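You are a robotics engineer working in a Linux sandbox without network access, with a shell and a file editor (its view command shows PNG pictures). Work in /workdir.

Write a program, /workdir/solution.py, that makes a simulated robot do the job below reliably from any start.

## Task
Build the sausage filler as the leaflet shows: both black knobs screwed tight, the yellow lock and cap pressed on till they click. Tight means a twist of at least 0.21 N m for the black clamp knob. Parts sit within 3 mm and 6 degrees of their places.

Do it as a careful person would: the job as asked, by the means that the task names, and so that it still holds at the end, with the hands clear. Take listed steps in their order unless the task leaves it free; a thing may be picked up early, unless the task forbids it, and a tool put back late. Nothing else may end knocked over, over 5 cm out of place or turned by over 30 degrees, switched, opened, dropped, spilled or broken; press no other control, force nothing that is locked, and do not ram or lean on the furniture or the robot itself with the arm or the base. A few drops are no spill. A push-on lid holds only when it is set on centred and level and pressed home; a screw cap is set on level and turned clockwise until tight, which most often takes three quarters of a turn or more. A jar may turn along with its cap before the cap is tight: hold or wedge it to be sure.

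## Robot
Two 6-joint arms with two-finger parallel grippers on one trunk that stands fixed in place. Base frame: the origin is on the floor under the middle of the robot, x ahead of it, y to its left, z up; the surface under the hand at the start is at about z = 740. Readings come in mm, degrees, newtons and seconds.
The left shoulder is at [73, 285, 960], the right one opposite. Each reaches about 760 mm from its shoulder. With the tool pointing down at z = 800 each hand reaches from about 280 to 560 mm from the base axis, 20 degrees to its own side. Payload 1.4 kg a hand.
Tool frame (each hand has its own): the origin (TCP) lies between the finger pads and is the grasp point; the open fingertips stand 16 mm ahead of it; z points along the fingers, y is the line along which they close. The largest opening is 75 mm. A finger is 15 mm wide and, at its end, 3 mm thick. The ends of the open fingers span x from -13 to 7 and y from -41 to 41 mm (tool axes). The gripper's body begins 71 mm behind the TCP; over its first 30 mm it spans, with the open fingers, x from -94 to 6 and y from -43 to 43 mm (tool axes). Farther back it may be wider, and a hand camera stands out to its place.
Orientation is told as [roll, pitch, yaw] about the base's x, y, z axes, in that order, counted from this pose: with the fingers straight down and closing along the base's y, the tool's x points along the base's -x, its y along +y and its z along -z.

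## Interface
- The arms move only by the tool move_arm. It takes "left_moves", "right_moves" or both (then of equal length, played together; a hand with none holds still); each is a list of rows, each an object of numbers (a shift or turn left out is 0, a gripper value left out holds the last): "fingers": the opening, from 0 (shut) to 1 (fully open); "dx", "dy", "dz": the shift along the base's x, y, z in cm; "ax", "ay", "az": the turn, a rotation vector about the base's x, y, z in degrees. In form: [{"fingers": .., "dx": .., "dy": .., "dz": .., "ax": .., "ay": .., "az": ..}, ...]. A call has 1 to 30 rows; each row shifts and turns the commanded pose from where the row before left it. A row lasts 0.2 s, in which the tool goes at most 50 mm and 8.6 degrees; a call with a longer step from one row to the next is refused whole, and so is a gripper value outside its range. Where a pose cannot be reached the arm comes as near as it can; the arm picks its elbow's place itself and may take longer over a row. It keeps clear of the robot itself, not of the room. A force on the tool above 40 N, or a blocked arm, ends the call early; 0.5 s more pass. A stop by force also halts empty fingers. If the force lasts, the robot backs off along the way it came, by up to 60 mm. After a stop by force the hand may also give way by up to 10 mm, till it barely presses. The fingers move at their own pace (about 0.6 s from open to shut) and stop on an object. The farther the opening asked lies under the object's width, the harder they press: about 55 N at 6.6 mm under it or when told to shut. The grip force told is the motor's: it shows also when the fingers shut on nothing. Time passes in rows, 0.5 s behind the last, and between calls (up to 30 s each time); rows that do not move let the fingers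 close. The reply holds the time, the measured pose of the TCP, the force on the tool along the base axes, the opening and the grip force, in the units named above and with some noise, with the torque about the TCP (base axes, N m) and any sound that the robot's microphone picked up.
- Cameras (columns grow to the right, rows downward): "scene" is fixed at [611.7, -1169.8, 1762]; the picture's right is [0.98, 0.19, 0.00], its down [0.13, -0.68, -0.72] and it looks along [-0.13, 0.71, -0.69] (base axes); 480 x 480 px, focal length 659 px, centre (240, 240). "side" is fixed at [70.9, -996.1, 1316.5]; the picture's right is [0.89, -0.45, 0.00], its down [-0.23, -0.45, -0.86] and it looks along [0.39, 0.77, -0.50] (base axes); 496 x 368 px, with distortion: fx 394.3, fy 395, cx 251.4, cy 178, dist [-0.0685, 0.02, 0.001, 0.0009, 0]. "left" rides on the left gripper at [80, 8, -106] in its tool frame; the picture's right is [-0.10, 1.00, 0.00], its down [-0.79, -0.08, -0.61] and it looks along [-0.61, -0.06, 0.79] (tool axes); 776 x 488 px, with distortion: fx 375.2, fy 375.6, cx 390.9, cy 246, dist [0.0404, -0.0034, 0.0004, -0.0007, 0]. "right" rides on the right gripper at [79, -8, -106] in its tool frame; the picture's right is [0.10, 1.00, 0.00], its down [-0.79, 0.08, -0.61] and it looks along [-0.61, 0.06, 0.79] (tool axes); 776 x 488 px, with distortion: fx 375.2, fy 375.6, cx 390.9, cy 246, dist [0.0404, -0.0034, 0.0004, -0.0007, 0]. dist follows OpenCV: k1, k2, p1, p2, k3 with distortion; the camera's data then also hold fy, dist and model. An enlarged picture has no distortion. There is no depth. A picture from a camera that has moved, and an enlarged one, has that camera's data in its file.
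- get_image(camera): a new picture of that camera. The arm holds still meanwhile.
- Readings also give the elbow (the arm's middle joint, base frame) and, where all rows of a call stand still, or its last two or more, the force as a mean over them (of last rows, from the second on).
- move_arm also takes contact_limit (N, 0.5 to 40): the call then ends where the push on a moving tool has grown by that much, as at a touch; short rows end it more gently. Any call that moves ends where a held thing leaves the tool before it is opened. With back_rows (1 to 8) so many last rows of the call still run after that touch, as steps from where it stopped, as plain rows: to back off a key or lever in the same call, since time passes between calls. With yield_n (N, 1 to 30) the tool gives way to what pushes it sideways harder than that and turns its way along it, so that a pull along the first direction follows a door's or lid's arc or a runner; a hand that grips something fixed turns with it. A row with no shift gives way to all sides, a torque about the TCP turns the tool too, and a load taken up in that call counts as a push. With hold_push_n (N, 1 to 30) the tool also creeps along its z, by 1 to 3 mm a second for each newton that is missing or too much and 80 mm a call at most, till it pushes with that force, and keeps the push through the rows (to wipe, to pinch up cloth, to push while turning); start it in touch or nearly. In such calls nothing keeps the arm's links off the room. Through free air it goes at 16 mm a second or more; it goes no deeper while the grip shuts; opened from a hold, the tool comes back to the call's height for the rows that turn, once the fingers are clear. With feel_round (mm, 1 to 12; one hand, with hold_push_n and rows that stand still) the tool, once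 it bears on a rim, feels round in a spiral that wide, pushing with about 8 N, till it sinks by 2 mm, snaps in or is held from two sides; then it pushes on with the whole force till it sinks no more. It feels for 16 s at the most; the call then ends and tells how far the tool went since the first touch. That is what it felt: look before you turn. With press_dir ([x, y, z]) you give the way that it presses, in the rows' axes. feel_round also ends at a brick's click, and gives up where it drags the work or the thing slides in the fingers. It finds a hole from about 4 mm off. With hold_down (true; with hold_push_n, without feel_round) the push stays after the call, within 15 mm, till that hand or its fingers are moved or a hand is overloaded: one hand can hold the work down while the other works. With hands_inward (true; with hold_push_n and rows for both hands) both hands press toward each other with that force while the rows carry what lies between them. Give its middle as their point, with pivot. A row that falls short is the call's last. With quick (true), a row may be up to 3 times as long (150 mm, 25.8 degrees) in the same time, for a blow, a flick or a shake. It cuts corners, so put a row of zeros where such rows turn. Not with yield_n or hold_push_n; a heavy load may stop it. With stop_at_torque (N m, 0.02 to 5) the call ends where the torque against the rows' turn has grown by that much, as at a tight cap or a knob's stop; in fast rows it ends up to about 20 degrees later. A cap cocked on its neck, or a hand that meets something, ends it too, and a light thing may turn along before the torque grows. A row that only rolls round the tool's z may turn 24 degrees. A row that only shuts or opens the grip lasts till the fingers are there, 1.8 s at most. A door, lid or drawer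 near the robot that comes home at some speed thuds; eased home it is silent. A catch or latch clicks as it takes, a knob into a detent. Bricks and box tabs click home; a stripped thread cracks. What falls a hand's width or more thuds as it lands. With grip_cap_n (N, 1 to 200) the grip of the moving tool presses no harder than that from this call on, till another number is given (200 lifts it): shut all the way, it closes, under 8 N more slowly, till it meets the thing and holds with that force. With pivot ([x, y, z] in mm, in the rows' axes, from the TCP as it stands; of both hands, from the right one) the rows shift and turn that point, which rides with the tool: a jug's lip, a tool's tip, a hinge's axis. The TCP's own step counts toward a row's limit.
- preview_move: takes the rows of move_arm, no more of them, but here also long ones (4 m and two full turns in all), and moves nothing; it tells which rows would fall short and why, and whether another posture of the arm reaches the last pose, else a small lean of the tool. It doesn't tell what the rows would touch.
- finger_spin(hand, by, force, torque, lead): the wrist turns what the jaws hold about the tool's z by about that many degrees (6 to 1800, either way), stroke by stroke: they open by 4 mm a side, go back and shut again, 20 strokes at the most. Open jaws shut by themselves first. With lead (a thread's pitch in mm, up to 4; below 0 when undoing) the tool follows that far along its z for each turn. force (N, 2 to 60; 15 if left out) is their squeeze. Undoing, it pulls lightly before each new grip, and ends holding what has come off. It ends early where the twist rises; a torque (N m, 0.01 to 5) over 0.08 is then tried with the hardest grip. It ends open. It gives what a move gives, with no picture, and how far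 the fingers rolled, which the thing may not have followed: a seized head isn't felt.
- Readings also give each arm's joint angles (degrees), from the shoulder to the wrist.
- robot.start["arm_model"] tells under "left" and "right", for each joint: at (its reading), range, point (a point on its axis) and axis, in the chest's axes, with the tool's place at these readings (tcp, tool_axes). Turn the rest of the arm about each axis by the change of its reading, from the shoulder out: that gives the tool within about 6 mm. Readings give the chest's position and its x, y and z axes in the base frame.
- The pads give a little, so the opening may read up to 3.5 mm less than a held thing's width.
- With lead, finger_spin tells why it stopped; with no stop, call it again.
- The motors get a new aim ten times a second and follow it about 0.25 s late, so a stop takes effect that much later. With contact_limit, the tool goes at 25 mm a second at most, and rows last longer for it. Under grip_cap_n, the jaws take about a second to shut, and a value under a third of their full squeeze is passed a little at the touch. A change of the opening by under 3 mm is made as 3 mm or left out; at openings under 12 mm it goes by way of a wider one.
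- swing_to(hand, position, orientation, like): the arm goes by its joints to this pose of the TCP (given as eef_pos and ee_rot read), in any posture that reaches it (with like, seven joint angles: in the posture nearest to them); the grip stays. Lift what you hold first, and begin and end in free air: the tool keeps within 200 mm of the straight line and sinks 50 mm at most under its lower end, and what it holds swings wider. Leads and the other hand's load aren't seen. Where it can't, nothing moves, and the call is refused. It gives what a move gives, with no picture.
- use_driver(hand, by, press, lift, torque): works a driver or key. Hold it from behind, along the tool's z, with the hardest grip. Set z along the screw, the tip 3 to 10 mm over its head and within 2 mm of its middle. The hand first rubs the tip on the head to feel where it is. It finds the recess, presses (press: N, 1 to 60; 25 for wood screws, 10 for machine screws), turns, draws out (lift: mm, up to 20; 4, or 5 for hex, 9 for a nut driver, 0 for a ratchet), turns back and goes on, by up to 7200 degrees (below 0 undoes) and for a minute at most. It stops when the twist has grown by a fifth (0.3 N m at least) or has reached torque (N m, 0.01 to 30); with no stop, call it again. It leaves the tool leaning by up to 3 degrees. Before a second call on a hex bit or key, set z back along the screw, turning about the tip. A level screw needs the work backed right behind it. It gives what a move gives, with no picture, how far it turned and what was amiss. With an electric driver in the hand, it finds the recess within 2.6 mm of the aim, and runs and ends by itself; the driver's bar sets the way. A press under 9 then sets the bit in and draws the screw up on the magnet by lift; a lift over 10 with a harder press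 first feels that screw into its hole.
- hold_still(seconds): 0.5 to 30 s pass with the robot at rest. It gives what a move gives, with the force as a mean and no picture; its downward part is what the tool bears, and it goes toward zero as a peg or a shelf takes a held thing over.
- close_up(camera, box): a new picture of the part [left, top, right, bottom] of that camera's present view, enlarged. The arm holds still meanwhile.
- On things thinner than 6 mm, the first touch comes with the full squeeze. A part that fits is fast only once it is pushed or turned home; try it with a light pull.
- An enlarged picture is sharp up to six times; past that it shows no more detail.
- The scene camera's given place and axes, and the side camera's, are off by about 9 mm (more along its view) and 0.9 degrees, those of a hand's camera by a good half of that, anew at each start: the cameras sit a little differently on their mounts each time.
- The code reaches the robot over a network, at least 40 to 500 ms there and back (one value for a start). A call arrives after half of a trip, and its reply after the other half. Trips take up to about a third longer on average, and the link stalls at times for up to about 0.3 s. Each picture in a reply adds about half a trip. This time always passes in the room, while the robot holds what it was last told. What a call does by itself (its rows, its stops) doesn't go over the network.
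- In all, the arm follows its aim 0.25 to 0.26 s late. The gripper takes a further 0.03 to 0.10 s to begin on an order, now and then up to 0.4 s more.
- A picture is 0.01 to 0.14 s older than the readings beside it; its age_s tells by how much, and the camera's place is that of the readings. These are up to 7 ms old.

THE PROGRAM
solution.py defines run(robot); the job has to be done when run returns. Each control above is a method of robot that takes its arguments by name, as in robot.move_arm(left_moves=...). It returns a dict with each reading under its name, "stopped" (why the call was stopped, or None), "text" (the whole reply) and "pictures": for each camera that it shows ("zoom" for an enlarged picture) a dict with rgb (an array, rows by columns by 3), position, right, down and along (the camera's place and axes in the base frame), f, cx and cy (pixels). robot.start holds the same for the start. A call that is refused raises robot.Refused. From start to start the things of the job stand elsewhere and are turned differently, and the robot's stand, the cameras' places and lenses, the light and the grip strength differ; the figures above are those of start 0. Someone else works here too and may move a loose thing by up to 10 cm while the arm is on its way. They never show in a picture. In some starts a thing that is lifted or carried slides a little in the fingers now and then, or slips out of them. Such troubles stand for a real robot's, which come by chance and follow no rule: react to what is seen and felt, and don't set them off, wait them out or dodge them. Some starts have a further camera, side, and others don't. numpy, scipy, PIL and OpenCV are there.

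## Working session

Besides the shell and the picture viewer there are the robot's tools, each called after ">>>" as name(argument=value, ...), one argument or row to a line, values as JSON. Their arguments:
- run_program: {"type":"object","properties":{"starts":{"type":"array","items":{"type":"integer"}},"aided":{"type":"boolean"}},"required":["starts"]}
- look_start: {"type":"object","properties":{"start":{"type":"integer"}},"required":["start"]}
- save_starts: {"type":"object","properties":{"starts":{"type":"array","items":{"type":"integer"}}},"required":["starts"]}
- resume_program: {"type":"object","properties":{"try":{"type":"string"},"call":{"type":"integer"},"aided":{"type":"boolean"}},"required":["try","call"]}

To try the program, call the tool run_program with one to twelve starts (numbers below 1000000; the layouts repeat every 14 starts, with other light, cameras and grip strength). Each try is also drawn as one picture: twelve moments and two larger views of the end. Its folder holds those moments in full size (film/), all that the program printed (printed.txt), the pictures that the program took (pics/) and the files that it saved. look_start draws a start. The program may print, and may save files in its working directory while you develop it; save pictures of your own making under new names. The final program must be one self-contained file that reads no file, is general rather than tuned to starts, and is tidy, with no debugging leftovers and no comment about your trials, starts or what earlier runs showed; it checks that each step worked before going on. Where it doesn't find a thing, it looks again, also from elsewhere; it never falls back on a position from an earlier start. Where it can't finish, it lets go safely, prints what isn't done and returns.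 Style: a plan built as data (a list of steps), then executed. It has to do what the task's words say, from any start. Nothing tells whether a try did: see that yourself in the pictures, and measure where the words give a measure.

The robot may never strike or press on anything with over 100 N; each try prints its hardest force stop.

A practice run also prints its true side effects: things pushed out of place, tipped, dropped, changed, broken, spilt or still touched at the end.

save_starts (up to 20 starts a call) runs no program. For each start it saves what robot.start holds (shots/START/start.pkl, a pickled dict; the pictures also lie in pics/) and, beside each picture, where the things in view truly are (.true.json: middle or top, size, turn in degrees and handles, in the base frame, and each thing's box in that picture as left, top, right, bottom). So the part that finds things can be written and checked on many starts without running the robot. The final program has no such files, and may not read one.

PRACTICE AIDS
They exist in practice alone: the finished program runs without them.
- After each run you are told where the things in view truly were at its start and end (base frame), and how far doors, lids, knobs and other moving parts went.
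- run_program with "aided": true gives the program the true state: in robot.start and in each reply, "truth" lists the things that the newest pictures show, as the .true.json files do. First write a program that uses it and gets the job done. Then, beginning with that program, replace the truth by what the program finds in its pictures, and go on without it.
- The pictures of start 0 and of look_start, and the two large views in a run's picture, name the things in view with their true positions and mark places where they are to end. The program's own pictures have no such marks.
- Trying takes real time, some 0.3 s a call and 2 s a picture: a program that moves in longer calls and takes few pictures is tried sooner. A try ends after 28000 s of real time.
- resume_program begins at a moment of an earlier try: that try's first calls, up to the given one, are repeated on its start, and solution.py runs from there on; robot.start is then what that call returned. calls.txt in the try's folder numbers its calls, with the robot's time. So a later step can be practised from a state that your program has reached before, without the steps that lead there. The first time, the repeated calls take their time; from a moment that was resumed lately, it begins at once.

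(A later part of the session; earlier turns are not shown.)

```bash
cd /workdir; cat src/l_planning.py
```

```text
# ---------------------------------------------------------------- keeping clear

LINK_RADIUS = 44.0
HAND_MARGINS = np.r_[np.tile(np.interp(FINGER_POINTS[:, 2], (-60, -5), (6, 1)), 2), np.full(len(HOUSING_POINTS), 7.0)]
TABLE_MARGINS = np.r_[np.tile(np.interp(FINGER_POINTS[:, 2], (-50, 0), (4, -2.5)), 2), np.zeros(len(HOUSING_POINTS))]


def link_points(arm, joints):
    """Points on the axes of the upper arm, the forearm, the wrist and its motor."""
    places = carry(arm.root, chain(arm.side, joints)[1])
    shares = [np.linspace(0, 1, count + 1)[1:, None] for count in (8, 8, 3, 3)]
    links = [places[..., k:k + 1, :] * (1 - share) + places[..., k + 1:k + 2, :] * share for k, share in enumerate(shares)]
    return np.concatenate(links, -2)[..., 3:, :]


class Limb:
    """An arm and its load, standing still, as a thing to keep clear of."""

    def __init__(self, arm, rise=0.0):
        self.links = link_points(arm, arm.joints) + rise * UP
        bodies = [Body(HOUSING, arm.tool), *arm.hand()[:2], *filter(None, [arm.held])]
        self.bodies = [Body(body.shape, shift(z=rise) @ body.at) for body in bodies]

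    def gaps(self, points):
        gaps = np.min([body.gaps(points, 105.0) for body in self.bodies], 0)
        near = ((points > self.links.min(0) - 120) & (points < self.links.max(0) + 120)).all(1)
        away = np.linalg.norm(points[near, None] - self.links, axis=2).min(1) - LINK_RADIUS
        gaps[near] = np.minimum(gaps[near], away)
        return gaps - 28


def clearance(arm, joints, opening, obstacles, load=None):
    """How much room, beyond the least that it needs, the arm has in each of these postures."""
    joints = np.atleast_2d(joints)
    own = hand_skin(opening) if load is None else np.vstack([hand_skin(opening), load])
    tools, links = arm.tools(joints), link_points(arm, joints)
    points = np.concatenate([own @ tools[:, :3, :3].transpose(0, 2, 1) + tools[:, None, :3, 3], links], 1)
    rest = np.r_[np.zeros(len(own) - len(HAND_MARGINS)), np.full(links.shape[1], LINK_RADIUS + 5)]
    gaps = np.min([thing.gaps(points.reshape(-1, 3)) for thing in (Body(STAND, np.eye(4)), *obstacles)], 0)
    return np.minimum(gaps.reshape(len(joints), -1) - np.r_[HAND_MARGINS, rest],
                      points[..., 2] - TABLE - np.r_[TABLE_MARGINS, rest]).min(1)


def strain(arm, joints):
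    """How awkward postures are for fine work; without end where they cannot be taken."""
    room, joints = headroom(joints), np.nan_to_num(joints)
    tools, places = chain(arm.side, joints)
    radius = np.linalg.norm((tools[..., :3, 3] - arm.shoulder)[..., :2], axis=-1)
    cost = (5 / np.maximum(room, 1) + ((joints[..., 4] - 90) / 45) ** 2 + (joints[..., 5] / 110) ** 2
            + (radius / 520) ** 4 + (210 / np.maximum(radius, 1)) ** 4)
    clear = STAND.distance(places[..., 2:, :]).min(-1) > LINK_RADIUS + 12
    return np.where((room > 2.5) & clear, cost, np.inf)


def straight(arm, start, goal, step=6.0):
    """The joints along a straight line between two poses of the tool."""
    move = between(start, goal)
    count = int(max(norm(move[:3]) / step, norm(move[3:]) / 3)) + 2
    return arm.solve(np.array([nudged(start, share * move) for share in np.linspace(0, 1, count)]))


def route(arm, goal, obstacles, margin=16.0):
    """Postures through which the arm gets to the goal with room to spare; None if there is no way."""
    load = None if arm.held is None else carry(arm.grip, arm.held.shape.skin[:350])
    ends = np.array([arm.joints, goal])
    end_tools, end_room = arm.tools(ends), clearance(arm, ends, arm.opening, obstacles, load)

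    def passable(a, b):
        joints = np.linspace(a, b, int(np.abs(b - a).max() / 1.5) + 2)
        for some in (joints[::6], joints):
            away = np.linalg.norm(arm.tools(some)[:, None, :3, 3] - end_tools[:, :3, 3], axis=2)
            need = np.minimum(margin, (end_room - 3 + 0.1 * away).min(1))
            if (clearance(arm, some, arm.opening, obstacles, load) < need).any():
                return False
        return True

    if passable(*ends):
        return list(ends)
    nodes = [*ends]
    for tool, joints in zip(end_tools, ends):
        for rise, back, tilt in itertools.product((45, 100, 170, 240), (0, 70, 150), (0, 14)):
            own = turn("z", -arm.side * joints[0])[:3, :3]
            nodes.append(arm.solve(nudged(tool, np.r_[own @ (-back, 0, rise), own @ (0, -tilt, 0)])))
        nodes += [arm.solve(nudged(tool, step)) for step in CHANCE.normal((0, 0, 50, 0, 0, 0), (55, 55, 45, 10, 10, 15), (30, 6))]
    for _ in range(40):
        swing = -arm.side * CHANCE.uniform(ends[:, 0].min() - 12, ends[:, 0].max() + 12)
        nodes.append(arm.posture(swing, *CHANCE.uniform((230, 0, 0, 880), (560, 45, 0, 1120))))
        nodes[-1][5] = CHANCE.uniform(*np.sort(ends[:, 5]))
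    nodes = np.array(nodes[2:])[np.isfinite(strain(arm, np.array(nodes[2:])))]
    nodes = np.vstack([ends, nodes[clearance(arm, nodes, arm.opening, obstacles, load) > 0.6 * margin]])
    costs = np.linalg.norm((nodes[:, None] - nodes) * (1, 1, 0.8, 0.7, 0.7, 0.5), axis=2) + 15
    checked = {(0, 1)}
    costs[0, 1] = costs[1, 0] = np.inf
    for _ in range(250):
        before, way = dijkstra(costs, indices=1, return_predecessors=True)[1], [0]
        while before[way[-1]] >= 0:
            way.append(before[way[-1]])
        if len(way) == 1:
            return None
        for a, b in zip(way, way[1:]):
            if (a, b) not in checked and not passable(nodes[a], nodes[b]):
                costs[a, b] = costs[b, a] = np.inf
                break
            checked.add((a, b))
        else:
            return list(nodes[way])
    return None


def framed(cameras, points):
    """The share of the points that a hand's camera, at each of these poses, has in its picture beside the shut fingers."""
    local = (points - cameras[:, None, :3, 3]) @ cameras[:, :3, :3]
    across, down = np.moveaxis(local[..., :2] / np.maximum(local[..., 2:], 1), -1, 0)
    return ((np.abs(across) < 0.95) & (np.abs(down) < 0.58) & (np.abs(across) > 0.8 * down + 0.15)).mean(1)


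def watch_posts(watcher, arm, scene, spot, sink):
    """New postures, best first, from which the watcher's camera sees the arm's work at a spot and leaves it room."""
    choices = vantages(watcher, spot, (190, 560), (0, 65), 12000, ((-0.6, -0.35), (0.6, 0.25)))
    cameras, work = watcher.tools(choices) @ watcher.mount, np.vstack([thing.skin for thing in (scene.base, *scene.built)])
    marks = [work[np.argsort(np.linalg.norm(work - spot, axis=1))[:400:10]]] + ([arm.held.skin[:40]] if arm.held else [])
    rays, own = cameras[:, :3, 3] - spot, unit((arm.tool @ arm.mount)[:2, 3] - spot[:2])
    away, novelty = np.linalg.norm(rays, axis=1), np.linalg.norm((cameras - watcher.tool @ watcher.mount)[:, :3, 3], axis=1)
    costs = (away / 250 + (rays[:, :2] @ own) ** 2 / (rays[:, :2] ** 2).sum(1) + ((rays[:, 2] / away - 0.55) / 0.3) ** 2
             + 0.15 * strain(watcher, choices) + 2 * np.exp(-(novelty / 90) ** 2)
             - 2 * framed(cameras, work[::len(work) // 60]) - 5 * framed(cameras, around(spot, np.array([35, 35, 20]))))
    limbs = [Limb(arm, rise) for rise in (-sink, 0, 30)]
    things = [scene.base, *scene.parts]
    posts = []
    for some in np.array_split(np.argsort(costs), len(costs) // 60 + 1):
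        if len(posts) < 25 and len(some):
            for k in some[clearance(watcher, choices[some], 0, [*scene.obstacles(), *limbs]) > 22][:15]:
                hidden = [np.any([body.hides(spot + rays[k], points) for body in (*limbs[1].bodies, *things)], 0).mean()
                          for points in marks]
                posts.append((costs[k] + 3 * sum(hidden), k))
    return [choices[k] for _, k in sorted(posts)]


# ---------------------------------------------------------------- choosing how to hold a part

HOVER = 40.0


@dataclass
class Move:
    """How a part goes from one place to another: both poses are those on which the grip lies."""
    arm: Arm
    grip: Grip
    shape: Shape
    source: np.ndarray
    goal: np.ndarray
    cost: float


def freed(grip):
    """The fingers' gap that lets go of a part."""
    return min(grip.width + 12, grip.opening, WIDEST)


def hold_costs(arm, holds, poses, rise):
    """The strain of each of the tool's poses on a part for each of the part's poses, there and lifted."""
    tools = poses[None] @ np.array(holds)[:, None]
    return (strain(arm, arm.solve(tools)) + strain(arm, arm.solve(shift(z=rise) @ tools))) / 2


def has_room(arm, tool, opening, rise, obstacles):
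    """Whether the hand can come straight down to this pose."""
    joints = arm.solve(np.array([shift(z=z) @ tool for z in spaced(0, rise, 14)]))
    return all(clearance(arm, some, opening, obstacles).min() > 0 for some in (joints[:1], joints[1:]))


def hemmed_in(tool, opening, obstacles):
    """Whether the hand could not rise from this pose straight up into free air."""
    points = (carry(tool, hand_skin(opening)[::3]) + np.outer(range(60, 241, 30), UP)[:, None]).reshape(-1, 3)
    return min(thing.gaps(points).min() for thing in obstacles) < 8


def can_take(arm, grip, part, source, obstacles):
    """Whether the hand has room to come down on a part and to shut, and the part to turn square in it."""
    tool, others = source @ grip.approach, [thing for thing in obstacles if thing is not part]
    if not has_room(arm, tool, grip.opening, HOVER, [part, *others]) or not has_room(arm, tool, grip.width, 1, others):
        return False
    turned = carry(tool @ inverse(grip.tool), part.shape.skin)
    return grip.skew is None or all(thing.gaps(turned).min() > min(4, thing.gaps(part.skin).min() - 1) for thing in others)


def takers(arms, part, obstacles):
    """The arms and grips that can take a part among the obstacles, easiest first, each with its cost."""
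    grips, sources = part.kind.grips, part.at @ part.kind.symmetry
    options = [(arm, grip, grip.cost + costs) for arm in arms
               for grip, costs in zip(grips, hold_costs(arm, [grip.approach for grip in grips], sources, HOVER))]
    for arm, grip, costs in sorted(options, key=lambda option: option[2].min()):
        for k in np.argsort(costs)[:np.isfinite(costs).sum()]:
            if can_take(arm, grip, part, sources[k], obstacles):
                yield arm, grip, costs[k]
                break


def plan_move(arms, part, goal, rise, obstacles, later, rough=False, effort=400):
    """The easiest way for one arm to take a part among the obstacles and to set it down among the later ones."""
    kind = part.kind
    grips = [grip for grip in kind.grips if rough or not grip.rough]
    sources, goals = part.at @ kind.symmetry, goal @ kind.symmetry
    options = []
    for arm in arms:
        taking = hold_costs(arm, [grip.approach for grip in grips], sources, HOVER)
        setting = 1.5 * hold_costs(arm, [grip.tool for grip in grips], goals, rise)
        options += [(grip.cost + a.min() + b.min(), arm, grip, a, b) for grip, a, b in zip(grips, taking, setting)]
    best, checks = None, itertools.count()

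    def easiest(poses, costs, fits):
        return next(((poses[k], costs[k]) for k in np.argsort(costs)[:np.isfinite(costs).sum()]
                     if next(checks) < effort and fits(poses[k])), (None, np.inf))

    for least, arm, grip, taking, setting in sorted(options, key=lambda option: option[0]):
        if least >= (best.cost if best else np.inf):
            break
        source, first = easiest(sources, taking, lambda at: can_take(arm, grip, part, at, obstacles))
        if source is not None:
            first += 2 * hemmed_in(source @ grip.approach, grip.opening, obstacles)
            target, second = easiest(goals, setting, lambda at: all(
                has_room(arm, at @ grip.tool, gap, height, later) for gap, height in ((freed(grip), rise), (grip.width, 1))))
            if grip.cost + first + second < (best.cost if best else np.inf):
                best = Move(arm, grip, part.shape, source, target, grip.cost + first + second)
    return best


def in_the_way(move, rise, parts):
    """Those of the parts that leave no room for a move, and the cells of the table that it needs."""
    arm, grip, taken = move.arm, move.grip, Body(move.shape, move.source)
    needed = [footprint(Body(shape, tool), 30) for tool in (move.source @ grip.approach, move.goal @ grip.tool)
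              for shape in (HOUSING, BLADE)]
    return [part for part in parts if not can_take(arm, grip, taken, move.source, [part])
            or not has_room(arm, move.goal @ grip.tool, freed(grip), rise, [part])], np.any(needed, 0)


@dataclass
class Stage:
    """The filler as it stands before a step, the pose at which the step's part is let go, and the room over it."""
    filler: list
    seat: np.ndarray
    rise: float


def staged(step, base):
    before = itertools.takewhile(lambda other: other is not step, PLAN)
    built = [Body(other.kind.shape, base @ other.seat) for other in before if other.action == "fit_part"]
    return Stage([Body(BASE, base), *built], base @ shift(z=step.release) @ step.seat, step.entries[0] + 14)


def last_fitting(kind):
    return [step for step in PLAN if step.action == "fit_part" and step.kind is kind][-1]


class Padded:
    """A body with a margin round it."""

    def __init__(self, body, margin):
        self.body, self.margin = body, margin

    def gaps(self, points):
        return self.body.gaps(points) - self.margin


def crowded(arms, scene, parts, base, margin):
    """Those of the parts that no hand could take when their turn comes, with the filler being built there."""
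    fixed, found = scene.obstacles(scene.base, *scene.parts), []
    for part in parts:
        filler = [Padded(body, margin) for body in staged(last_fitting(part.kind), base).filler]
        if not any(takers(arms, part, [*fixed, *filler])) and any(takers(arms, part, fixed)):
            found.append(part)
    return found


def parking_places(scene, part, taken, count=900):
    """Poses at which a part would lie free on the table, outside the cells that are taken."""
    for body in scene.bodies(part):
        taken = taken | footprint(body, 8 + 0.15 * (body.skin[:, 2].max() - TABLE))
    room = np.minimum(scene.room, distance_map(~taken))
    outline = carry(part.kind.lying, part.shape.skin[:80])
    spots = GROUND[(room > 30) & (GROUND[..., 0] > 240) & (GROUND[..., 0] < 660) & (np.abs(GROUND[..., 1]) < 600)]
    places = [shift(*spot) @ turn("z", CHANCE.uniform(0, 360)) for spot in CHANCE.permutation(spots)[:count]]
    places = [(on_map(room, carry(place, outline)).min(), place @ part.kind.lying) for place in places]
    return [(25 / free, place) for free, place in places if free > 18]


def plan_parking(arms, scene, part, taken, obstacles, stage):
    """A way to lay a part on a free spot from where it can be brought to its seat, or at least be taken again."""
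    kind, later = part.kind, scene.obstacles(part)
    then = [*scene.obstacles(part, scene.base, *scene.built), *stage.filler]
    holds = {arm: [] for arm in arms}
    for arm, grip, cost in itertools.islice(takers(arms, part, obstacles), 24):
        holds[arm].append((grip.tool, cost))
    fine = [grip for grip in kind.grips if not grip.rough and grip.skew is None]
    seating = {arm: np.minimum(hold_costs(arm, [grip.tool for grip in fine], stage.seat @ kind.symmetry, stage.rise).min(1), 20)
               + [grip.cost for grip in fine] for arm in arms}
    choices = []
    for cost, place in parking_places(scene, part, taken)[:250 * any(holds.values())]:
        poses = place @ kind.symmetry[::len(kind.symmetry) // 8 + 1]
        there = min((hold_costs(arm, tools, poses, HOVER).min(1) + costs).min()
                    for arm in arms if holds[arm] for tools, costs in [zip(*holds[arm])])
        if np.isfinite(there):
            onward = min((hold_costs(arm, [grip.tool for grip in fine], poses, HOVER).min(1) + seating[arm]).min() for arm in arms)
            choices.append((cost + there + onward + norm((place - part.at)[:3, 3]) / 400, Part(kind, place)))
    choices = [parked for cost, parked in sorted(choices, key=lambda choice: choice[0])[:12] if np.isfinite(cost)]
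    tests = [lambda parked: plan_move(arms, parked, stage.seat, stage.rise, then, then, effort=120),
             lambda parked: any(takers(arms, parked, then))]
    moves = (test(parked) and plan_move(arms, part, parked.at, HOVER, obstacles, later, True)
             for test in tests for parked in choices)
    return next(filter(None, moves), None)


# ---------------------------------------------------------------- choosing how to press and to turn

def press_poses(top, tilts=(8, 14, 20, 27, 35)):
    """The poses at which the shut fingertips stand on a point."""
    return np.array([pinch(top, heading, tilt, 0.3) for heading in range(0, 360, 10) for tilt in tilts])


def press_costs(arm, tools):
    """The strain of pressing down from these poses; it grows with the load on the soft wrist."""
    joints = arm.solve(tools)
    bend = np.linalg.norm(arm.give(np.nan_to_num(joints), -UP, (0, 0, 16))[..., 3:], axis=-1)
    return strain(arm, joints) + strain(arm, arm.solve(shift(z=15) @ tools)) / 2 + (bend / 0.2) ** 2


def plan_press(arms, top, obstacles, gap=0):
    """The arm and the tool's pose for pressing down on a point, or on both sides of it."""
    tools = press_poses(top)
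    options = [(cost, arm, tool) for arm in arms for cost, tool in zip(press_costs(arm, tools), tools) if np.isfinite(cost)]
    for _, arm, tool in sorted(options, key=lambda option: option[0]):
        if has_room(arm, tool, gap, 15, obstacles):
            return arm, tool
    raise Setback("no hand has the room to press")


def plan_strokes(arms, seat, obstacles):
    """The arm and the tool's poses, 5 degrees apart, for its best clockwise stroke on a knob."""
    best = (8, None, None)
    for arm, grip in itertools.product(arms, [grip for grip in KNOB.grips if not grip.rough]):
        outward = shift(*seat[:3, 3]) @ turn("z", bearing(seat[:3, 3] - arm.shoulder))
        tools = np.array([outward @ turn("z", angle) @ grip.tool for angle in range(100, -101, -5)])
        joints = arm.solve(tools)
        fine = (headroom(joints) > 5) & np.isfinite(strain(arm, joints))
        if fine.any():
            fine[fine] = clearance(arm, joints[fine], grip.opening, obstacles) > 1
        for first, last in np.flatnonzero(np.diff(np.r_[0, fine, 0])).reshape(-1, 2):
            best = max(best, (last - first - 4 * grip.cost, arm, tools[first:last]), key=lambda option: option[0])
    if best[1] is None:
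        raise Setback("no hand can turn the knob")
    return best[1:]


# ---------------------------------------------------------------- choosing where the base goes

PLATE = np.vstack([np.c_[spaced(-95, 95, 12), np.full(17, y)] for y in (-70, -5, 60)]
                  + [np.c_[np.full(12, x), spaced(-70, 60, 12)] for x in (-95, 95)])
SWAY = 95.0


def placed(states, points):
    """Points of the base on the table for states (x, y, yaw) of the base."""
    return np.asarray(points, float) @ turns(2, states[..., 2])[..., :2, :2].swapaxes(-1, -2) + states[..., None, :2]


def state_pose(states):
    poses = np.zeros(states.shape[:-1] + (4, 4))
    poses[..., :3, :3], poses[..., :2, 3], poses[..., 2:, 3] = turns(2, states[..., 2]), states[..., :2], (TABLE, 1)
    return poses


def drawn(states, rods, pulls, steps=12):
    """The states that the base passes when one of its rods is drawn straight across the table."""
    passed = []
    for _ in range(steps):
        lever = rods[:, None] * ROD_X * turns(2, states[:, 2])[:, :2, 0]
        across = lever[:, ::-1] * (-1, 1)
        spin = (across * pulls).sum(1) / steps / (SWAY ** 2 + ROD_X ** 2)
        states = states + np.c_[pulls / steps - spin[:, None] * across, np.degrees(spin)]
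        passed.append(states)
    return np.array(passed)


@dataclass
class Need:
    """Ways to do an awkward step: the tool's poses on the base, low and lifted, the fingers' gaps and the costs."""
    tools: np.ndarray
    gaps: np.ndarray
    costs: np.ndarray
    filler: list


def bench_needs():
    needs = []
    for step in PLAN:
        if step.action == "press":
            stage, top = staged(last_fitting(step.kind), np.eye(4)), carry(step.seat, (0, 0, step.kind.shape.high[2] + 2))
            ways = [(tool, 0, 15, 0) for tool in press_poses(top, (14,))]
        elif step.kind in (NOZZLE, LOCK, BRIDGE):
            stage = staged(step, np.eye(4))
            ways = [(stage.seat @ spin @ grip.tool, freed(grip), stage.rise, grip.cost)
                    for grip in step.kind.grips for spin in step.kind.symmetry if not grip.rough and grip.skew is None]
        else:
            continue
        ways = [([tool, shift(z=rise) @ tool], gap, cost) for tool, gap, rise, cost in ways
                if all((body.distance(carry(tool, hand_skin(gap))) > HAND_MARGINS).all() for body in stage.filler)]
        needs.append(Need(*map(np.array, zip(*ways[::len(ways) // 20 + 1])), stage.filler))
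    return needs


def unmet(arms, needs, base, obstacles, margin):
    """How many of the needs find no hand that has room for them with the base at this pose."""
    def met(need):
        things = [*(Padded(thing, margin) for thing in (Body(STAND, np.eye(4)), *obstacles)),
                  *(Body(body.shape, base @ body.at) for body in need.filler)]
        return any(np.isfinite(strain(arm, joints)).all() and clearance(arm, joints, gap, things).min() > 0
                   for arm in arms for joints, gap in zip(arm.solve(base @ need.tools), need.gaps))

    return sum(not met(need) for need in needs)


def bench_costs(arms, needs, states):
    """How awkward the work is with the base in these states."""
    cells, back = np.unique(np.round(states / (8, 8, 4)) * (8, 8, 4), axis=0, return_inverse=True)
    costs = np.full((len(needs), len(cells)), 20.0)
    for arm, (cost, need) in itertools.product(arms, zip(costs, needs)):
        near = np.flatnonzero(np.linalg.norm(cells[:, :2] - arm.shoulder[:2], axis=1) < 540)
        for some in np.array_split(near, len(near) // 200 + 1):
            joints = arm.solve(state_pose(cells[some])[:, None, None] @ need.tools)
            awkward = strain(arm, joints) + np.maximum(9 - headroom(joints), 0)
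            cost[some] = np.minimum(cost[some], (awkward.mean(2) + need.costs).min(1))
    return costs.sum(0)[back.ravel()] + (np.maximum(340 - states[:, 0], 0) / 20) ** 2


def carrying_costs(arms, parts):
    """Gives a function that tells, for a pose of the base, how awkward it is to bring the parts to their seats."""
    grips = {part: [grip for grip in part.kind.grips if not grip.rough] for part in parts}
    taking = {(arm, part): hold_costs(arm, [grip.approach for grip in grips[part]], part.at @ part.kind.symmetry, HOVER).min(1)
              + [grip.cost for grip in grips[part]] for arm in arms for part in parts}

    def cost(part, base):
        stage, holds = staged(last_fitting(part.kind), base), [grip.tool for grip in grips[part]]
        seats = stage.seat @ part.kind.symmetry[::len(part.kind.symmetry) // 12 + 1]
        direct = min((taking[arm, part] + 1.5 * hold_costs(arm, holds, seats, stage.rise).min(1)).min() for arm in arms)
        return min(direct, 7 + part.shape.reach / 8)

    return lambda base: sum(cost(part, base) for part in parts) / 2


@dataclass
class Draw:
    """One pull on a rod: the poses that the base passes, where it is to end up, and the parts and cells in its way."""
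    rod: int
    poses: np.ndarray
    goal: np.ndarray
    in_the_way: list
    swept: np.ndarray


def plan_draws(arms, scene, needs, count=2400):
    """The first pulls of the best ways to draw the base to a better place in one or two pulls, best first."""
    start, fixed = np.r_[scene.base.at[:2, 3], bearing(scene.base.at[:, 0])], scene.obstacles(scene.base, *scene.parts)
    rooms = [scene.room, *(distance_map(~footprint(part, 0)) for part in scene.loose)]
    spare = [min(14, on_map(room, placed(start, PLATE)).min() - 2) for room in rooms]
    stuck = crowded(arms, scene, scene.loose, scene.base.at, 0)
    hard = np.array([True, *(part in stuck for part in scene.loose)])

    carrying = carrying_costs(arms, scene.loose)

    def flaws(base, margin):
        return 20 * (unmet(arms, needs, base, fixed, margin) + len(crowded(arms, scene, stuck, base, margin)))

    def rate(ways):
        states, costs, stages = np.tile(start, (len(ways), 1)), np.zeros(len(ways)), []
        for rods, pulls in zip(ways[:, :, 0].T, ways[:, :, 1:].swapaxes(0, 1)):
            hitch, length = states[:, :2] + rods[:, None] * ROD_X * turns(2, states[:, 2])[:, :2, 0], np.hypot(*pulls.T)
            radii = np.linalg.norm(np.array([hitch, hitch + pulls]) - [[[arm.shoulder[:2]]] for arm in arms], axis=3)
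            fine = (np.abs(radii - 500) < 180).all(1).any(0) & (np.abs(length - 150) < 130) & ((hitch + pulls)[:, 0] > 300)
            costs += np.where(length > 0, np.where(fine, 3 + length / 200, np.inf), 0)
            stages.append(drawn(states, rods, pulls))
            states = stages[-1][-1]
        passed = np.vstack(stages)
        plates = placed(passed[1::2], PLATE)
        touched = np.array([on_map(room, plates).min((0, 2)) < least for room, least in zip(rooms, spare)])
        fine = np.isfinite(costs) & ~touched[hard].any(0)
        costs[fine] += bench_costs(arms, needs, states[fine]) + touched[:, fine].sum(0)
        order = np.flatnonzero(fine)[np.argsort(costs[fine])]
        firsts = np.unique(np.c_[ways[order, 0, 0], np.round(states[order] / (25, 25, 12))], axis=0, return_index=True)[1]
        return order[np.sort(firsts)], costs, passed, touched[1:]

    ways = np.dstack([CHANCE.choice((-1, 1), (count, 2)), CHANCE.normal((-50, 0), 80, (count, 2, 2))])
    ways[::2, 1, 1:] = 0
    for spread in (30, 15, 8):
        best = ways[rate(ways)[0][:120]]
        ways = np.vstack([best, *(best + CHANCE.normal(0, (0, spread, spread), best.shape) * (best != 0) for _ in range(12))])
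    order, costs, passed, touched = rate(ways)
    idle = bench_costs(arms, needs, start[None])[0] + carrying(scene.base.at) + flaws(scene.base.at, 0)
    queue = sorted((costs[k] + carrying(state_pose(passed[-1, k])), False, k) for k in order[:70])
    while queue and queue[0][0] < idle:
        cost, checked, k = heapq.heappop(queue)
        goal = state_pose(passed[-1, k])
        if not checked:
            heapq.heappush(queue, (cost + flaws(goal, 10), True, k))
            continue
        swept = np.zeros(CELLS[::-1], np.uint8)
        for plate in (placed(start, PLATE), *placed(passed[:, k], PLATE)):
            cv2.fillConvexPoly(swept, cv2.convexHull(np.rint((plate - CORNER) / CELL).astype(np.int32)), 1)
        yield Draw(ways[k, 0, 0], state_pose(np.vstack([start, passed[2:12:3, k]])), goal,
                   list(itertools.compress(scene.loose, touched[:, k])), morph(swept, cv2.MORPH_DILATE, 15))


def plan_hitch(arms, draw, obstacles):
    """The arm and the tool's poses for a draw: before the rod, on it, at the pull's end, and clear again."""
    options = []
    rods = [carry(at, (draw.rod * ROD_X, 0, 0)) for at in draw.poses]
    for arm, skew, tilt, height in itertools.product(arms, range(-60, 61, 15), (56, 64), (85, 100, 115)):
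        tools = [hand_at(rod + height * UP, bearing(rod - arm.shoulder) + skew, tilt) @ shift(z=-7) for rod in rods]
        away = [shift(*-42 * tool[:2, 2] / norm(tool[:2, 2])) @ tool for tool in (tools[0], tools[-1])]
        tools = np.array([away[0], *tools, away[1]])
        options.append((strain(arm, arm.solve(tools)).mean() + (height - 85) / 40, arm, tools))
    for cost, arm, tools in sorted(options, key=lambda option: option[0]):
        checks = zip(arm.solve(tools), [draw.poses[0], *draw.poses, draw.poses[-1]])
        if np.isfinite(cost) and all(clearance(arm, joints, 30, [*obstacles, Body(BASE, at)])[0] > 0 for joints, at in checks):
            return arm, tools
    return None
```

```bash
cd /workdir; cat src/k_scene.py; cat dev/harness.py; cat dev/lg.sh
```

```text
# ---------------------------------------------------------------- what stands where

CELL, CORNER, CELLS = 4.0, np.array([100.0, -800.0]), (225, 400)
GROUND = np.dstack([*np.meshgrid(*(low + CELL * np.arange(n) for low, n in zip(CORNER, CELLS))),
                    np.full(CELLS[::-1], TABLE)])


def on_map(image, points):
    cells = np.rint((np.asarray(points)[..., :2] - CORNER) / CELL).astype(int).clip(0, np.subtract(CELLS, 1))
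    return image[cells[..., 1], cells[..., 0]]


def morph(mask, operation, size):
    disc = cv2.getStructuringElement(cv2.MORPH_ELLIPSE, (size, size))
    return cv2.morphologyEx(mask.astype(np.uint8), operation, disc) > 0


def floor_maps(shots):
    """For each cell of the table: how far the pictures agree that it is bare, and that it bears wood."""
    bare, wood, seen = np.zeros((3, *CELLS[::-1]))
    for shot in shots:
        view = view_of(shot)
        edges = cv2.morphologyEx(cv2.GaussianBlur(view.tone[..., 1], (0, 0), 1), cv2.MORPH_GRADIENT, np.ones((3, 3)))
        plain = morph(hue_mask(view, "grey") & (edges < 0.065), cv2.MORPH_OPEN, 7)
        weight = (view.project(GROUND)[1] > 50) * (300 / np.linalg.norm(GROUND - view.eye, axis=2)) ** 3
        for total, mask, level in ((bare, plain, 0), (wood, hue_mask(view, "wood"), 7), (seen, view.clear, 0)):
            total += weight * from_above(view, mask.astype(np.float32), TABLE + level, CORNER, CELLS, CELL)
    return bare / (seen + 1e-3), wood / (seen + 1e-3)


def table_top(bare):
    """The cells of the table: the hull of the largest bare patch."""
    patches = cv2.findContours(morph(bare > 0.6, cv2.MORPH_OPEN, 7).astype(np.uint8), cv2.RETR_EXTERNAL,
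                               cv2.CHAIN_APPROX_SIMPLE)[0]
    hull = cv2.convexHull(max(patches, key=cv2.contourArea))
    return cv2.fillConvexPoly(np.zeros(bare.shape, np.uint8), hull, 1) > 0


def find_leaflet(bare):
    """The leaflet: a straight foot with bare table before it and print behind it."""
    dark, reach, best = (1 - bare).astype(np.float32), 64, (-1, None)
    offsets = np.dstack(np.meshgrid(*[CELL * np.arange(-reach, reach + 1)] * 2))
    for yaw in range(-70, 71, 2):
        depth, along = np.moveaxis(offsets @ turn("z", yaw)[:2, :2], 2, 0)
        strips = [((depth > low) & (depth < high) & (np.abs(along) < 210)).astype(np.float32)
                  for low, high in ((-24, -10), (-4, 4), (10, 110))]
        before, foot, behind = (cv2.filter2D(dark, -1, strip / strip.sum()) for strip in strips)
        score = (foot - before) * np.minimum(np.minimum(behind, 0.9 - behind), 0.3)
        row, column = np.unravel_index(score.argmax(), score.shape)
        if score[row, column] > best[0]:
            best = (score[row, column], shift(*GROUND[row, column]) @ turn("z", yaw))
    return Body(LEAFLET, best[1])


class Part(Body):
    """A part of the filler. Once built in, it has a place on the base and a seat, where it was seen to sit."""

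    def __init__(self, kind, at):
        super().__init__(kind.shape, at)
        self.kind, self.stance, self.place, self.seat = kind, at, None, None

    def lay(self, at):
        """Puts the part there and turns it that way, but as high and as upright as its stance has it."""
        spin = (at @ inverse(self.stance))[:2, :2]
        self.at = turn("z", bearing((spin[0, 0] + spin[1, 1], spin[1, 0] - spin[0, 1]))) @ self.stance
        self.at[:2, 3] = at[:2, 3]


def judge(view, mask, kind, at, others, play=5.0):
    """Fits a lying part to a view. Gives the edges' support, the share of the part in view, and the pose."""
    body = Body(kind.shape, at, (play, play, 0.7, 1, 1, 6))
    skin = carry(at, kind.shape.skin[:150])
    share = view.sees(skin, others).mean()
    if share < 0.4:
        return 0.0, 0.0, at
    support = fit([view], [body], others, (play, 2.5, 1.2))[0][0]
    skin = carry(body.at @ inverse(at), skin)
    pixels = view.project(skin[view.sees(skin, (body, *others))])[0].astype(int)
    hue = mask[pixels[:, 1], pixels[:, 0]].mean() if len(pixels) else 0.0
    return support * min(hue / 0.55, 1), share, body.at


def spot_parts(view, mask, kind, stances, spot, reach, others, least=0.2):
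    """The poses round a spot at which one view may show such a part, with their support."""
    found, tried = [], []
    step = float(np.clip(kind.shape.reach / 12, 1.5, 3))
    for score, at in scan(view, kind.shape, mask.astype(np.uint8), stances, spot, reach, step)[:40]:
        if len(tried) < 3 and score > least and all(norm(between(at, old) * (1, 1, 1, .3, .3, .3)) > 12 for old in tried):
            tried.append(at)
            least = max(least, 0.7 * score)
            support, _, at = judge(view, mask, kind, at, others)
            found.append((support, at))
    return [item for item in found if item[0] > 0.45]


def lying(kind, level):
    return shift(z=TABLE + level) @ kind.yaws @ kind.lying


def find_parts(shots, stances, marks, others, depth):
    """Looks for the kinds of parts, in their stances, in the best few pictures of each marked patch of the table.

    Gives parts, each with how well all pictures bear it out.
    """
    spots, counts = np.unique(np.round(GROUND[marks][:, :2] / 100) * 100, axis=0, return_counts=True)
    spots, sights, guesses = spots[counts > 5], [], []
    if not len(spots) or not stances:
        return []
    corners = np.array([around((*spot, TABLE + 20), np.array([50, 50, 20])) for spot in spots])
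    for shot in shots:
        view = view_of(shot)
        seen = view.sees(corners.reshape(-1, 3), others).reshape(len(spots), -1).mean(1)
        sights.append(np.sqrt(seen) / np.linalg.norm(corners.mean(1) - view.eye, axis=1))
    for shot, sight in zip(shots, sights):
        view = view_of(shot)
        masks = {hue: hue_mask(view, hue) for hue in {kind.hue for kind in stances}}
        for spot, kind in itertools.product(spots[sight > np.sort(sights, 0)[-depth - 1]], stances):
            found = spot_parts(view, masks[kind.hue], kind, stances[kind], spot, 58, others)
            guesses += [(support, Part(kind, at)) for support, at in found]
    kept = []
    for _, part in sorted(guesses, key=lambda guess: -guess[0]):
        if all(old.kind is not part.kind or norm(old.middle - part.middle) > 6 for old in kept):
            kept.append(part)
    return sorted(zip(merits(shots, kept, others, 0.0), kept), key=lambda item: -item[0])


def merits(shots, parts, others, trust):
    """How well the pictures bear each part out; one that they hardly show gets the trust."""
    sums = np.tile((0.1 * trust, 0.1), (len(parts), 1))
    for view in map(view_of, shots if parts else ()):
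        masks = {hue: hue_mask(view, hue) for hue in {part.kind.hue for part in parts}}
        for total, part in zip(sums, parts):
            support, share, _ = judge(view, masks[part.kind.hue], part.kind, part.at, [b for b in others if b is not part])
            total += share * (300 / norm(part.middle - view.eye)) ** 2 * np.array([support, 1])
    return sums[:, 0] / sums[:, 1]


def footprint(body, margin):
    """The cells of the table that lie under a body or near it."""
    cells = np.rint((body.skin[:, :2] - CORNER) / CELL).astype(np.int32)
    mask = cv2.fillConvexPoly(np.zeros(CELLS[::-1], np.uint8), cv2.convexHull(cells), 1)
    return morph(mask, cv2.MORPH_DILATE, 2 * int(margin / CELL) + 1)


def distance_map(free):
    return cv2.distanceTransform(free.astype(np.uint8), cv2.DIST_L2, 5) * CELL - CELL / 2


class Boards:
    """The low wooden rests, as far as the floor map shows them."""

    def __init__(self, wood):
        self.away = distance_map(~wood)

    def gaps(self, points):
        return np.maximum(on_map(self.away, points), points[:, 2] - TABLE - 15)


class Scene:
    """Where things stand, as last seen."""

    def __init__(self, base):
        self.base, self.parts = Body(BASE, base), []
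        self.leaflet = self.wood = self.boards = self.room = self.planned = None
        self.rests = {}

    @property
    def built(self):
        return [part for part in self.parts if part.seat is not None]

    @property
    def loose(self):
        return [part for part in self.parts if part.seat is None]

    def lying(self, kind):
        return [part for part in self.loose if part.kind is kind]

    def part_on(self, seat):
        return min(self.built, key=lambda part: norm((part.place - seat)[:3, 3]))

    def move_base(self, at):
        self.base.at = at
        for part in self.built:
            part.at = at @ part.seat

    def work(self, *without):
        """The base and what is built on it, as one body that stands level."""
        whole = Group([Body(BASE, np.eye(4)), *(Body(part.shape, part.seat) for part in self.built if part not in without)])
        return Body(whole, shift(*self.base.at[:3, 3]) @ turn("z", bearing(self.base.at[:, 0])), (3, 3, 3, 0.25, 0.25, 0.7))

    def bodies(self, *without):
        return [body for body in (self.base, self.leaflet, *self.rests.values(), *self.parts) if body not in without]

    def obstacles(self, *without):
        return [body for body in (self.boards, *self.bodies()) if body not in without]

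    @property
    def site(self):
        """The base's pose for the work on it."""
        return self.base.at if self.planned is None else self.planned

    def bench(self):
        """The cells of the table that the work on the base needs."""
        return footprint(Body(BASE, self.site), 40) | footprint(Body(NOZZLE.shape, self.site @ NOZZLE_SEAT), 40)

    def lacks(self, kind):
        return kind.count - sum(part.kind is kind for part in self.parts)

    def take_in(self, shots):
        """Finds the loose parts anew in pictures of the whole table and, the first time, what else stands on it."""
        bare, wood = floor_maps(shots)
        top, first = table_top(bare), self.leaflet is None
        self.leaflet = self.leaflet or find_leaflet(bare)
        self.parts = self.built + list(itertools.compress(self.loose, merits(shots, self.loose, self.bodies(), 1.0) > 0.5))
        reach = np.minimum(*(np.linalg.norm(GROUND[..., :2] - SHOULDER[:2] * (1, side), axis=2) for side in (1, -1)))
        marks = (bare < 0.72) & (reach < 770) & (GROUND[..., 0] > 180) & morph(top, cv2.MORPH_ERODE, 5)
        known = [footprint(body, 8 if body is self.leaflet else 12) for body in (self.leaflet, self.base, *self.loose)]
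        marks = morph(marks & ~np.any(known, 0), cv2.MORPH_OPEN, 3)
        for kinds, depth in ((KINDS[:-2], 2), (KINDS[-2:], 2), (KINDS, 8)):
            stances = {kind: lying(kind, kind.perch * (first or depth == 2)) for kind in kinds if self.lacks(kind)}
            for merit, part in find_parts(shots, stances, marks, self.bodies(), depth):
                apart = all(min(old.distance(part.skin).min(), part.distance(old.skin).min()) > -3 for old in self.parts)
                apart &= all(norm(old.middle - part.middle) > 18 for old in self.parts)
                if merit > 0.5 and apart and self.lacks(part.kind):
                    part.stance = stances[part.kind][0]
                    part.lay(part.at)
                    self.parts.append(part)
                    marks &= ~footprint(part, 14)
            marks &= ~morph(wood > 0.3, cv2.MORPH_DILATE, 3)
        if first:
            self.map_out(shots, top, wood > 0.3)
        perched = [footprint(part, 26) for part in self.loose if on_map(self.wood, part.skin).mean() > 0.15]
        self.boards = Boards(self.wood & ~np.any(perched, 0))

    def map_out(self, shots, top, wood):
        """Notes the rests, and how far each cell of the table is from them, the leaflet and the table's edge."""
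        for part in self.parts:
            level = levelled(part.at)
            if part.kind is BRIDGE:
                self.rests[BRIDGE] = Body(BRIDGE_REST, level)
            if part.kind is RING:
                self.rests[RING] = find_seal_board(shots, level, self.bodies())
            if part.kind.hue == "yellow":
                wood &= ~footprint(part, 12)
        fixed = np.any([footprint(body, 0) for body in (self.leaflet, *self.rests.values())], 0)
        wood = morph(morph(wood & ~morph(fixed, cv2.MORPH_DILATE, 9), cv2.MORPH_CLOSE, 5), cv2.MORPH_OPEN, 5)
        self.wood = wood
        self.room = distance_map(top & ~wood & ~fixed & (GROUND[..., 0] > 175))


def find_seal_board(shots, guess, others):
    """The square board under the ring."""
    tries = [Body(SEAL_BOARD, guess @ turn("z", yaw)) for yaw in range(0, 90, 10)]
    merits = np.zeros(len(tries))
    for view in map(view_of, shots):
        if view.sees(tries[0].skin[:100], others).mean() > 0.5 and norm(guess[:3, 3] - view.eye) < 550:
            for k, board in enumerate(tries):
                support, count = fit([view], [Body(SEAL_BOARD, board.at, (3, 3, 1, 1, 1, 4))], others, (5, 2.5, 1.2))[0]
                merits[k] += support * count
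    return tries[int((2 * merits + np.roll(merits, 1) + np.roll(merits, -1)).argmax())]


# ================================================================ dev harness
import os, pickle, time, sys, traceback
exec(open('/workdir/dev/pick.py').read())
np.set_printoptions(precision=1, suppress=True, linewidth=200)
LOG = open('log.txt', 'w'); DEPTH = [0]; SPY = [None]
NAMES = {'nozzle': 'filling nozzle', 'yellow lock': 'yellow nozzle lock', 'blue ring': 'blue sealing ring', 'barrel': 'filler barrel',
         'piston': 'piston', 'red bridge': 'red bridge', 'washer': 'nylon washer', 'black knob': 'black clamp knob',
         'hand wheel': 'hand wheel', 'yellow cap': 'yellow spindle cap'}


def log(*a):
    s = SPY[0]
    print('%4d %6.1f %s%s' % (s.n, s.clock, ' ' * DEPTH[0], ' '.join('%.2f' % x if isinstance(x, float) else str(x) for x in a)), file=LOG, flush=True)


class Spy:
    def __init__(self, robot, n):
        self.Refused = robot.Refused
        self._r, self.start, self.n, self.clock, self.truth, self.replies = robot, robot.start, n, robot.start.get('clock', 0.0), None, open('replies.txt', 'w')

    def watch(self):
        seen = vars(self).setdefault('seen', {})
        for t in self.truth or []:
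            old = seen.get(t['name'])
            if old is not None and norm(np.subtract(old, t['centre'])[:2]) > 15 and t['name'] not in ('nylon washer', 'black clamp knob') and max(old[2], t['centre'][2]) - min(old[2], t['centre'][2]) < 3 and abs(old[2] - seen.get('z' + t['name'])) < 3:
                log('MOVED', t['name'], old, t['centre'])
            seen[t['name']] = t['centre']; seen.setdefault('z' + t['name'], t['centre'][2])

    def __getattr__(self, name):
        f = getattr(self._r, name)

        def g(**kw):
            r = f(**kw); self.n += 1; self.clock = r.get('clock', self.clock); self.truth = r.get('truth', self.truth); self.watch()
            if 'left_force' in r:
                opts = {k: v for k, v in kw.items() if 'moves' not in k}
                print(self.n, name, opts, r['text'].split('truth')[0][:1500], file=self.replies, flush=True)
                extra = [l for l in r['text'].split('\n') if l and not l.startswith(('left_', 'right_', 'clock', 'chest', 'truth')) and 'joints allow' not in l and not l.startswith('stops so far')]
                if r['stopped'] or name != 'move_arm' or set(opts) or extra:
                    log('!', name, opts, ' / '.join(extra)[:400])
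            return r
        return g


def true_of(name, near=None):
    c = [t for t in (SPY[0].truth or []) if t['name'] == name]
    return c and min(c, key=lambda t: 0 if near is None else norm(np.array(t['centre']) - near))


def true_base():
    t = true_of('sausage filler base')
    return t and shift(*t['centre'][:2], TABLE) @ turn('z', t['yaw']) @ shift(0, 5)


def tell(self, part):
    """estimate against truth, absolute and relative to the base"""
    t, b = true_of(NAMES[part.kind.name], part.middle), true_base()
    if not t: return 'no truth'
    s = 'err %s' % (part.middle - t['centre'])
    if b is not None and len(b):
        s += ' on base est %s true %s' % (carry(inverse(self.scene.base.at), part.middle), carry(inverse(b), t['centre']))
    return s + ' tilt %.1f/%s yaw %.1f/%.1f' % (lean(part.at), t.get('tilt'), bearing(part.at[:, 0]), t['yaw'])


def rel(self, part):
    t, b = true_of(NAMES[part.kind.name], part.middle), true_base()
    if not t or not len(b): return 'no truth'
    e = carry(inverse(self.scene.base.at), part.middle); u = carry(inverse(b), t['centre'])
    return 'true %s relerr %s base %s tilt %.1f/%s yaw %.1f/%.0f' % (u, e - u, between(b, self.scene.base.at)[[0, 1, 2, 5]], lean(part.at), t.get('tilt'), bearing((inverse(self.scene.base.at) @ part.at)[:, 0]), wrap(t['yaw'] - bearing(b[:, 0])))


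def snap(tag, view, bodies, others=()):
    cv2.imwrite('ov/%04d_%s.jpg' % (SPY[0].n, tag), drawn_on(view, bodies, others))


def drawn_on(view, bodies, others):
    im = np.clip((np.exp(view.tone) - 25) * 1.2, 0, 255).astype(np.uint8)
    for b in bodies:
        t = Trace(view, b, (*bodies, *others))
        for u, v in t.project()[1] if len(t.contours) else ():
            cv2.circle(im, (int(u * 16), int(v * 16)), 16, (0, 255, 0), -1, cv2.LINE_AA, 4)
    os.makedirs('ov', exist_ok=True)
    return im[::-1, ::-1, ::-1]


def brief(x):
    if isinstance(x, Arm): return x.name
    if isinstance(x, Part): return x.kind.name
    if isinstance(x, Step): return '%s %s' % (x.action, x.kind and x.kind.name)
    if isinstance(x, Move): return 'Move(%s tilt %.0f->%.0f cost %.1f%s)' % (x.arm.name, 180 - lean(x.source @ x.grip.tool), 180 - lean(x.goal @ x.grip.tool), x.cost, ' rough' * x.grip.rough)
    if isinstance(x, np.ndarray): return str(x[:3, 3]) if x.shape == (4, 4) else str(x) if x.size < 8 else '.'
    if isinstance(x, (list, dict, Grip)): return '.'
    return '%.2f' % x if isinstance(x, float) else str(x)[:60]


def trace(name, after=None, quiet=False):
    if not hasattr(Builder, name): return
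    f = getattr(Builder, name)

    def g(self, *a, **k):
        head = ' '.join([name, *map(brief, a), *('%s=%s' % (n, brief(v)) for n, v in k.items())])
        if not quiet: log(head)
        DEPTH[0] += 1
        try: r = f(self, *a, **k)
        finally: DEPTH[0] -= 1
        try: more = after(self, *a) if after else ''
        except Exception as e: more = 'TRACE ' + repr(e)
        if quiet or after: log(head if quiet else '=' + name, '->', brief(r), more)
        return r
    setattr(Builder, name, g)


_fit = fit
LAST = {}


def fit(views, bodies, others=(), reaches=(3, 1.5, 0.7)):
    r = _fit(views, bodies, others, reaches); LAST['fit'] = (views, bodies, others, r); return r


_refit = refit


def refit(views, body, others, *a, **k):
    r = _refit(views, body, others, *a, **k); LAST['fit'] = (views, [body], others, [r]); return r


def shown(tag):
    views, bodies, others, r = LAST['fit']; snap(tag, views[-1], bodies, others); return 'sup %.2f/%d' % r[0]


def state(arm): return 'q %s F %s' % (arm.joints.round(), arm.force.round())
def moved(self, arm, tool, *_): return 'miss %s F %s' % (between(arm.tool, tool), arm.force.round())


def base_err(self):
    b = true_base()
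    return 'base err %s' % between(b, self.scene.base.at) if b is not None and len(b) else ''


_learn = Arm.learn
LAG = open('lag.txt', 'w')


def learn(self):
    print(SPY[0].n, self.side, 0 if self.held is None else self.held.kind.weight, *np.r_[self.reading, self.aim - self.reading, self.push, self.driven, (self.lag_terms(self.joints, self.driven) * self.lag).sum(-1), self.moved].round(3), file=LAG, flush=True)
    _learn(self)


Arm.learn = learn
_aims = Arm.aims


def aims(self, path, force=(0, 0, 0)):
    self.moved = path[-1] - self.joints
    return _aims(self, path, force)


Arm.aims = aims
exec(open('/workdir/dev/traces.py').read())


def checkpoint(b, k):
    dump(dict(arms=b.arms, rest={n: v for n, v in vars(b).items() if n not in ('rig', 'arms', 'views', 'troubles')}, k=k), 'state_%d.pkl' % SPY[0].n)
    log('#### checkpoint before step', k, 'cpu %.0f' % time.process_time())


def run(robot):
    first = 0
    spy = SPY[0] = Spy(robot, RESUME[1] if RESUME else 0)
    if RESUME:
        D = undump('/workdir/runs/%s/state_%d.pkl' % RESUME); b = Builder.__new__(Builder); b.rig = Rig.__new__(Rig)
        b.rig.robot, b.rig.clicked = spy, False; b.arms = b.rig.arms = D['arms']; b.watcher = None; b.troubles = Setback, robot.Refused, ValueError, cv2.error; vars(b).update(D['rest']); first = D['k']
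        for a in b.arms:
            a.astray = getattr(a, 'astray', True)
            if not hasattr(a, 'lag'): a.lag, a.doubt = np.c_[PLAY, np.tile((0.055, -0.02, 0), (6, 1))], np.tile(np.diag([0.15, 0.025, 0.025, 0.15]) ** 2, (6, 1, 1))
    else:
        b = Builder(spy)
    try:
        experiment(b, first)
    except Exception as e:
        log('CRASH', traceback.format_exc()[-900:]); print('CRASH', repr(e)[:200]); checkpoint(b, LAST.get('k', first))
    print('calls', spy.n, 'clock %.0f cpu %.0f' % (spy.clock, time.process_time()))


def steps(b, first, last=99):
    for k in range(first, min(len(PLAN), last)):
        LAST['k'] = k
        if not b.do(PLAN[k]):
            log('#### FAILED', str(PLAN[k])); _print('FAILED', PLAN[k]); checkpoint(b, k); return False
        checkpoint(b, k + 1)
    return True


_print = print


def print(*a, **k):
    if a and str(a[0]).startswith('Setback'):
        tb = traceback.extract_tb(sys.exc_info()[2]); log('!!!!', a[0], ' < '.join(f.name for f in tb[::-1] if f.name != 'g'))
        _print(SPY[0].n, a[0][9:70])
    else: _print(*a, **k)
#!/bin/bash
# lg.sh run from to [width]
awk -v a=$2 -v b=$3 '$1>=a && $1<=b' /workdir/runs/$1/log.txt | grep -vE '^ *[0-9]+ +[0-9.]+ +(line_up|engage|lower|insert|fetch|fit_part) ' | sed -E 's/ -> None//; s/ +/ /g; s/\[ /[/g; s/ \]/]/g; s/ on base//; s/ free=False//; s/\.0?([] ])/\1/g' | cut -c1-${4:-200}
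```

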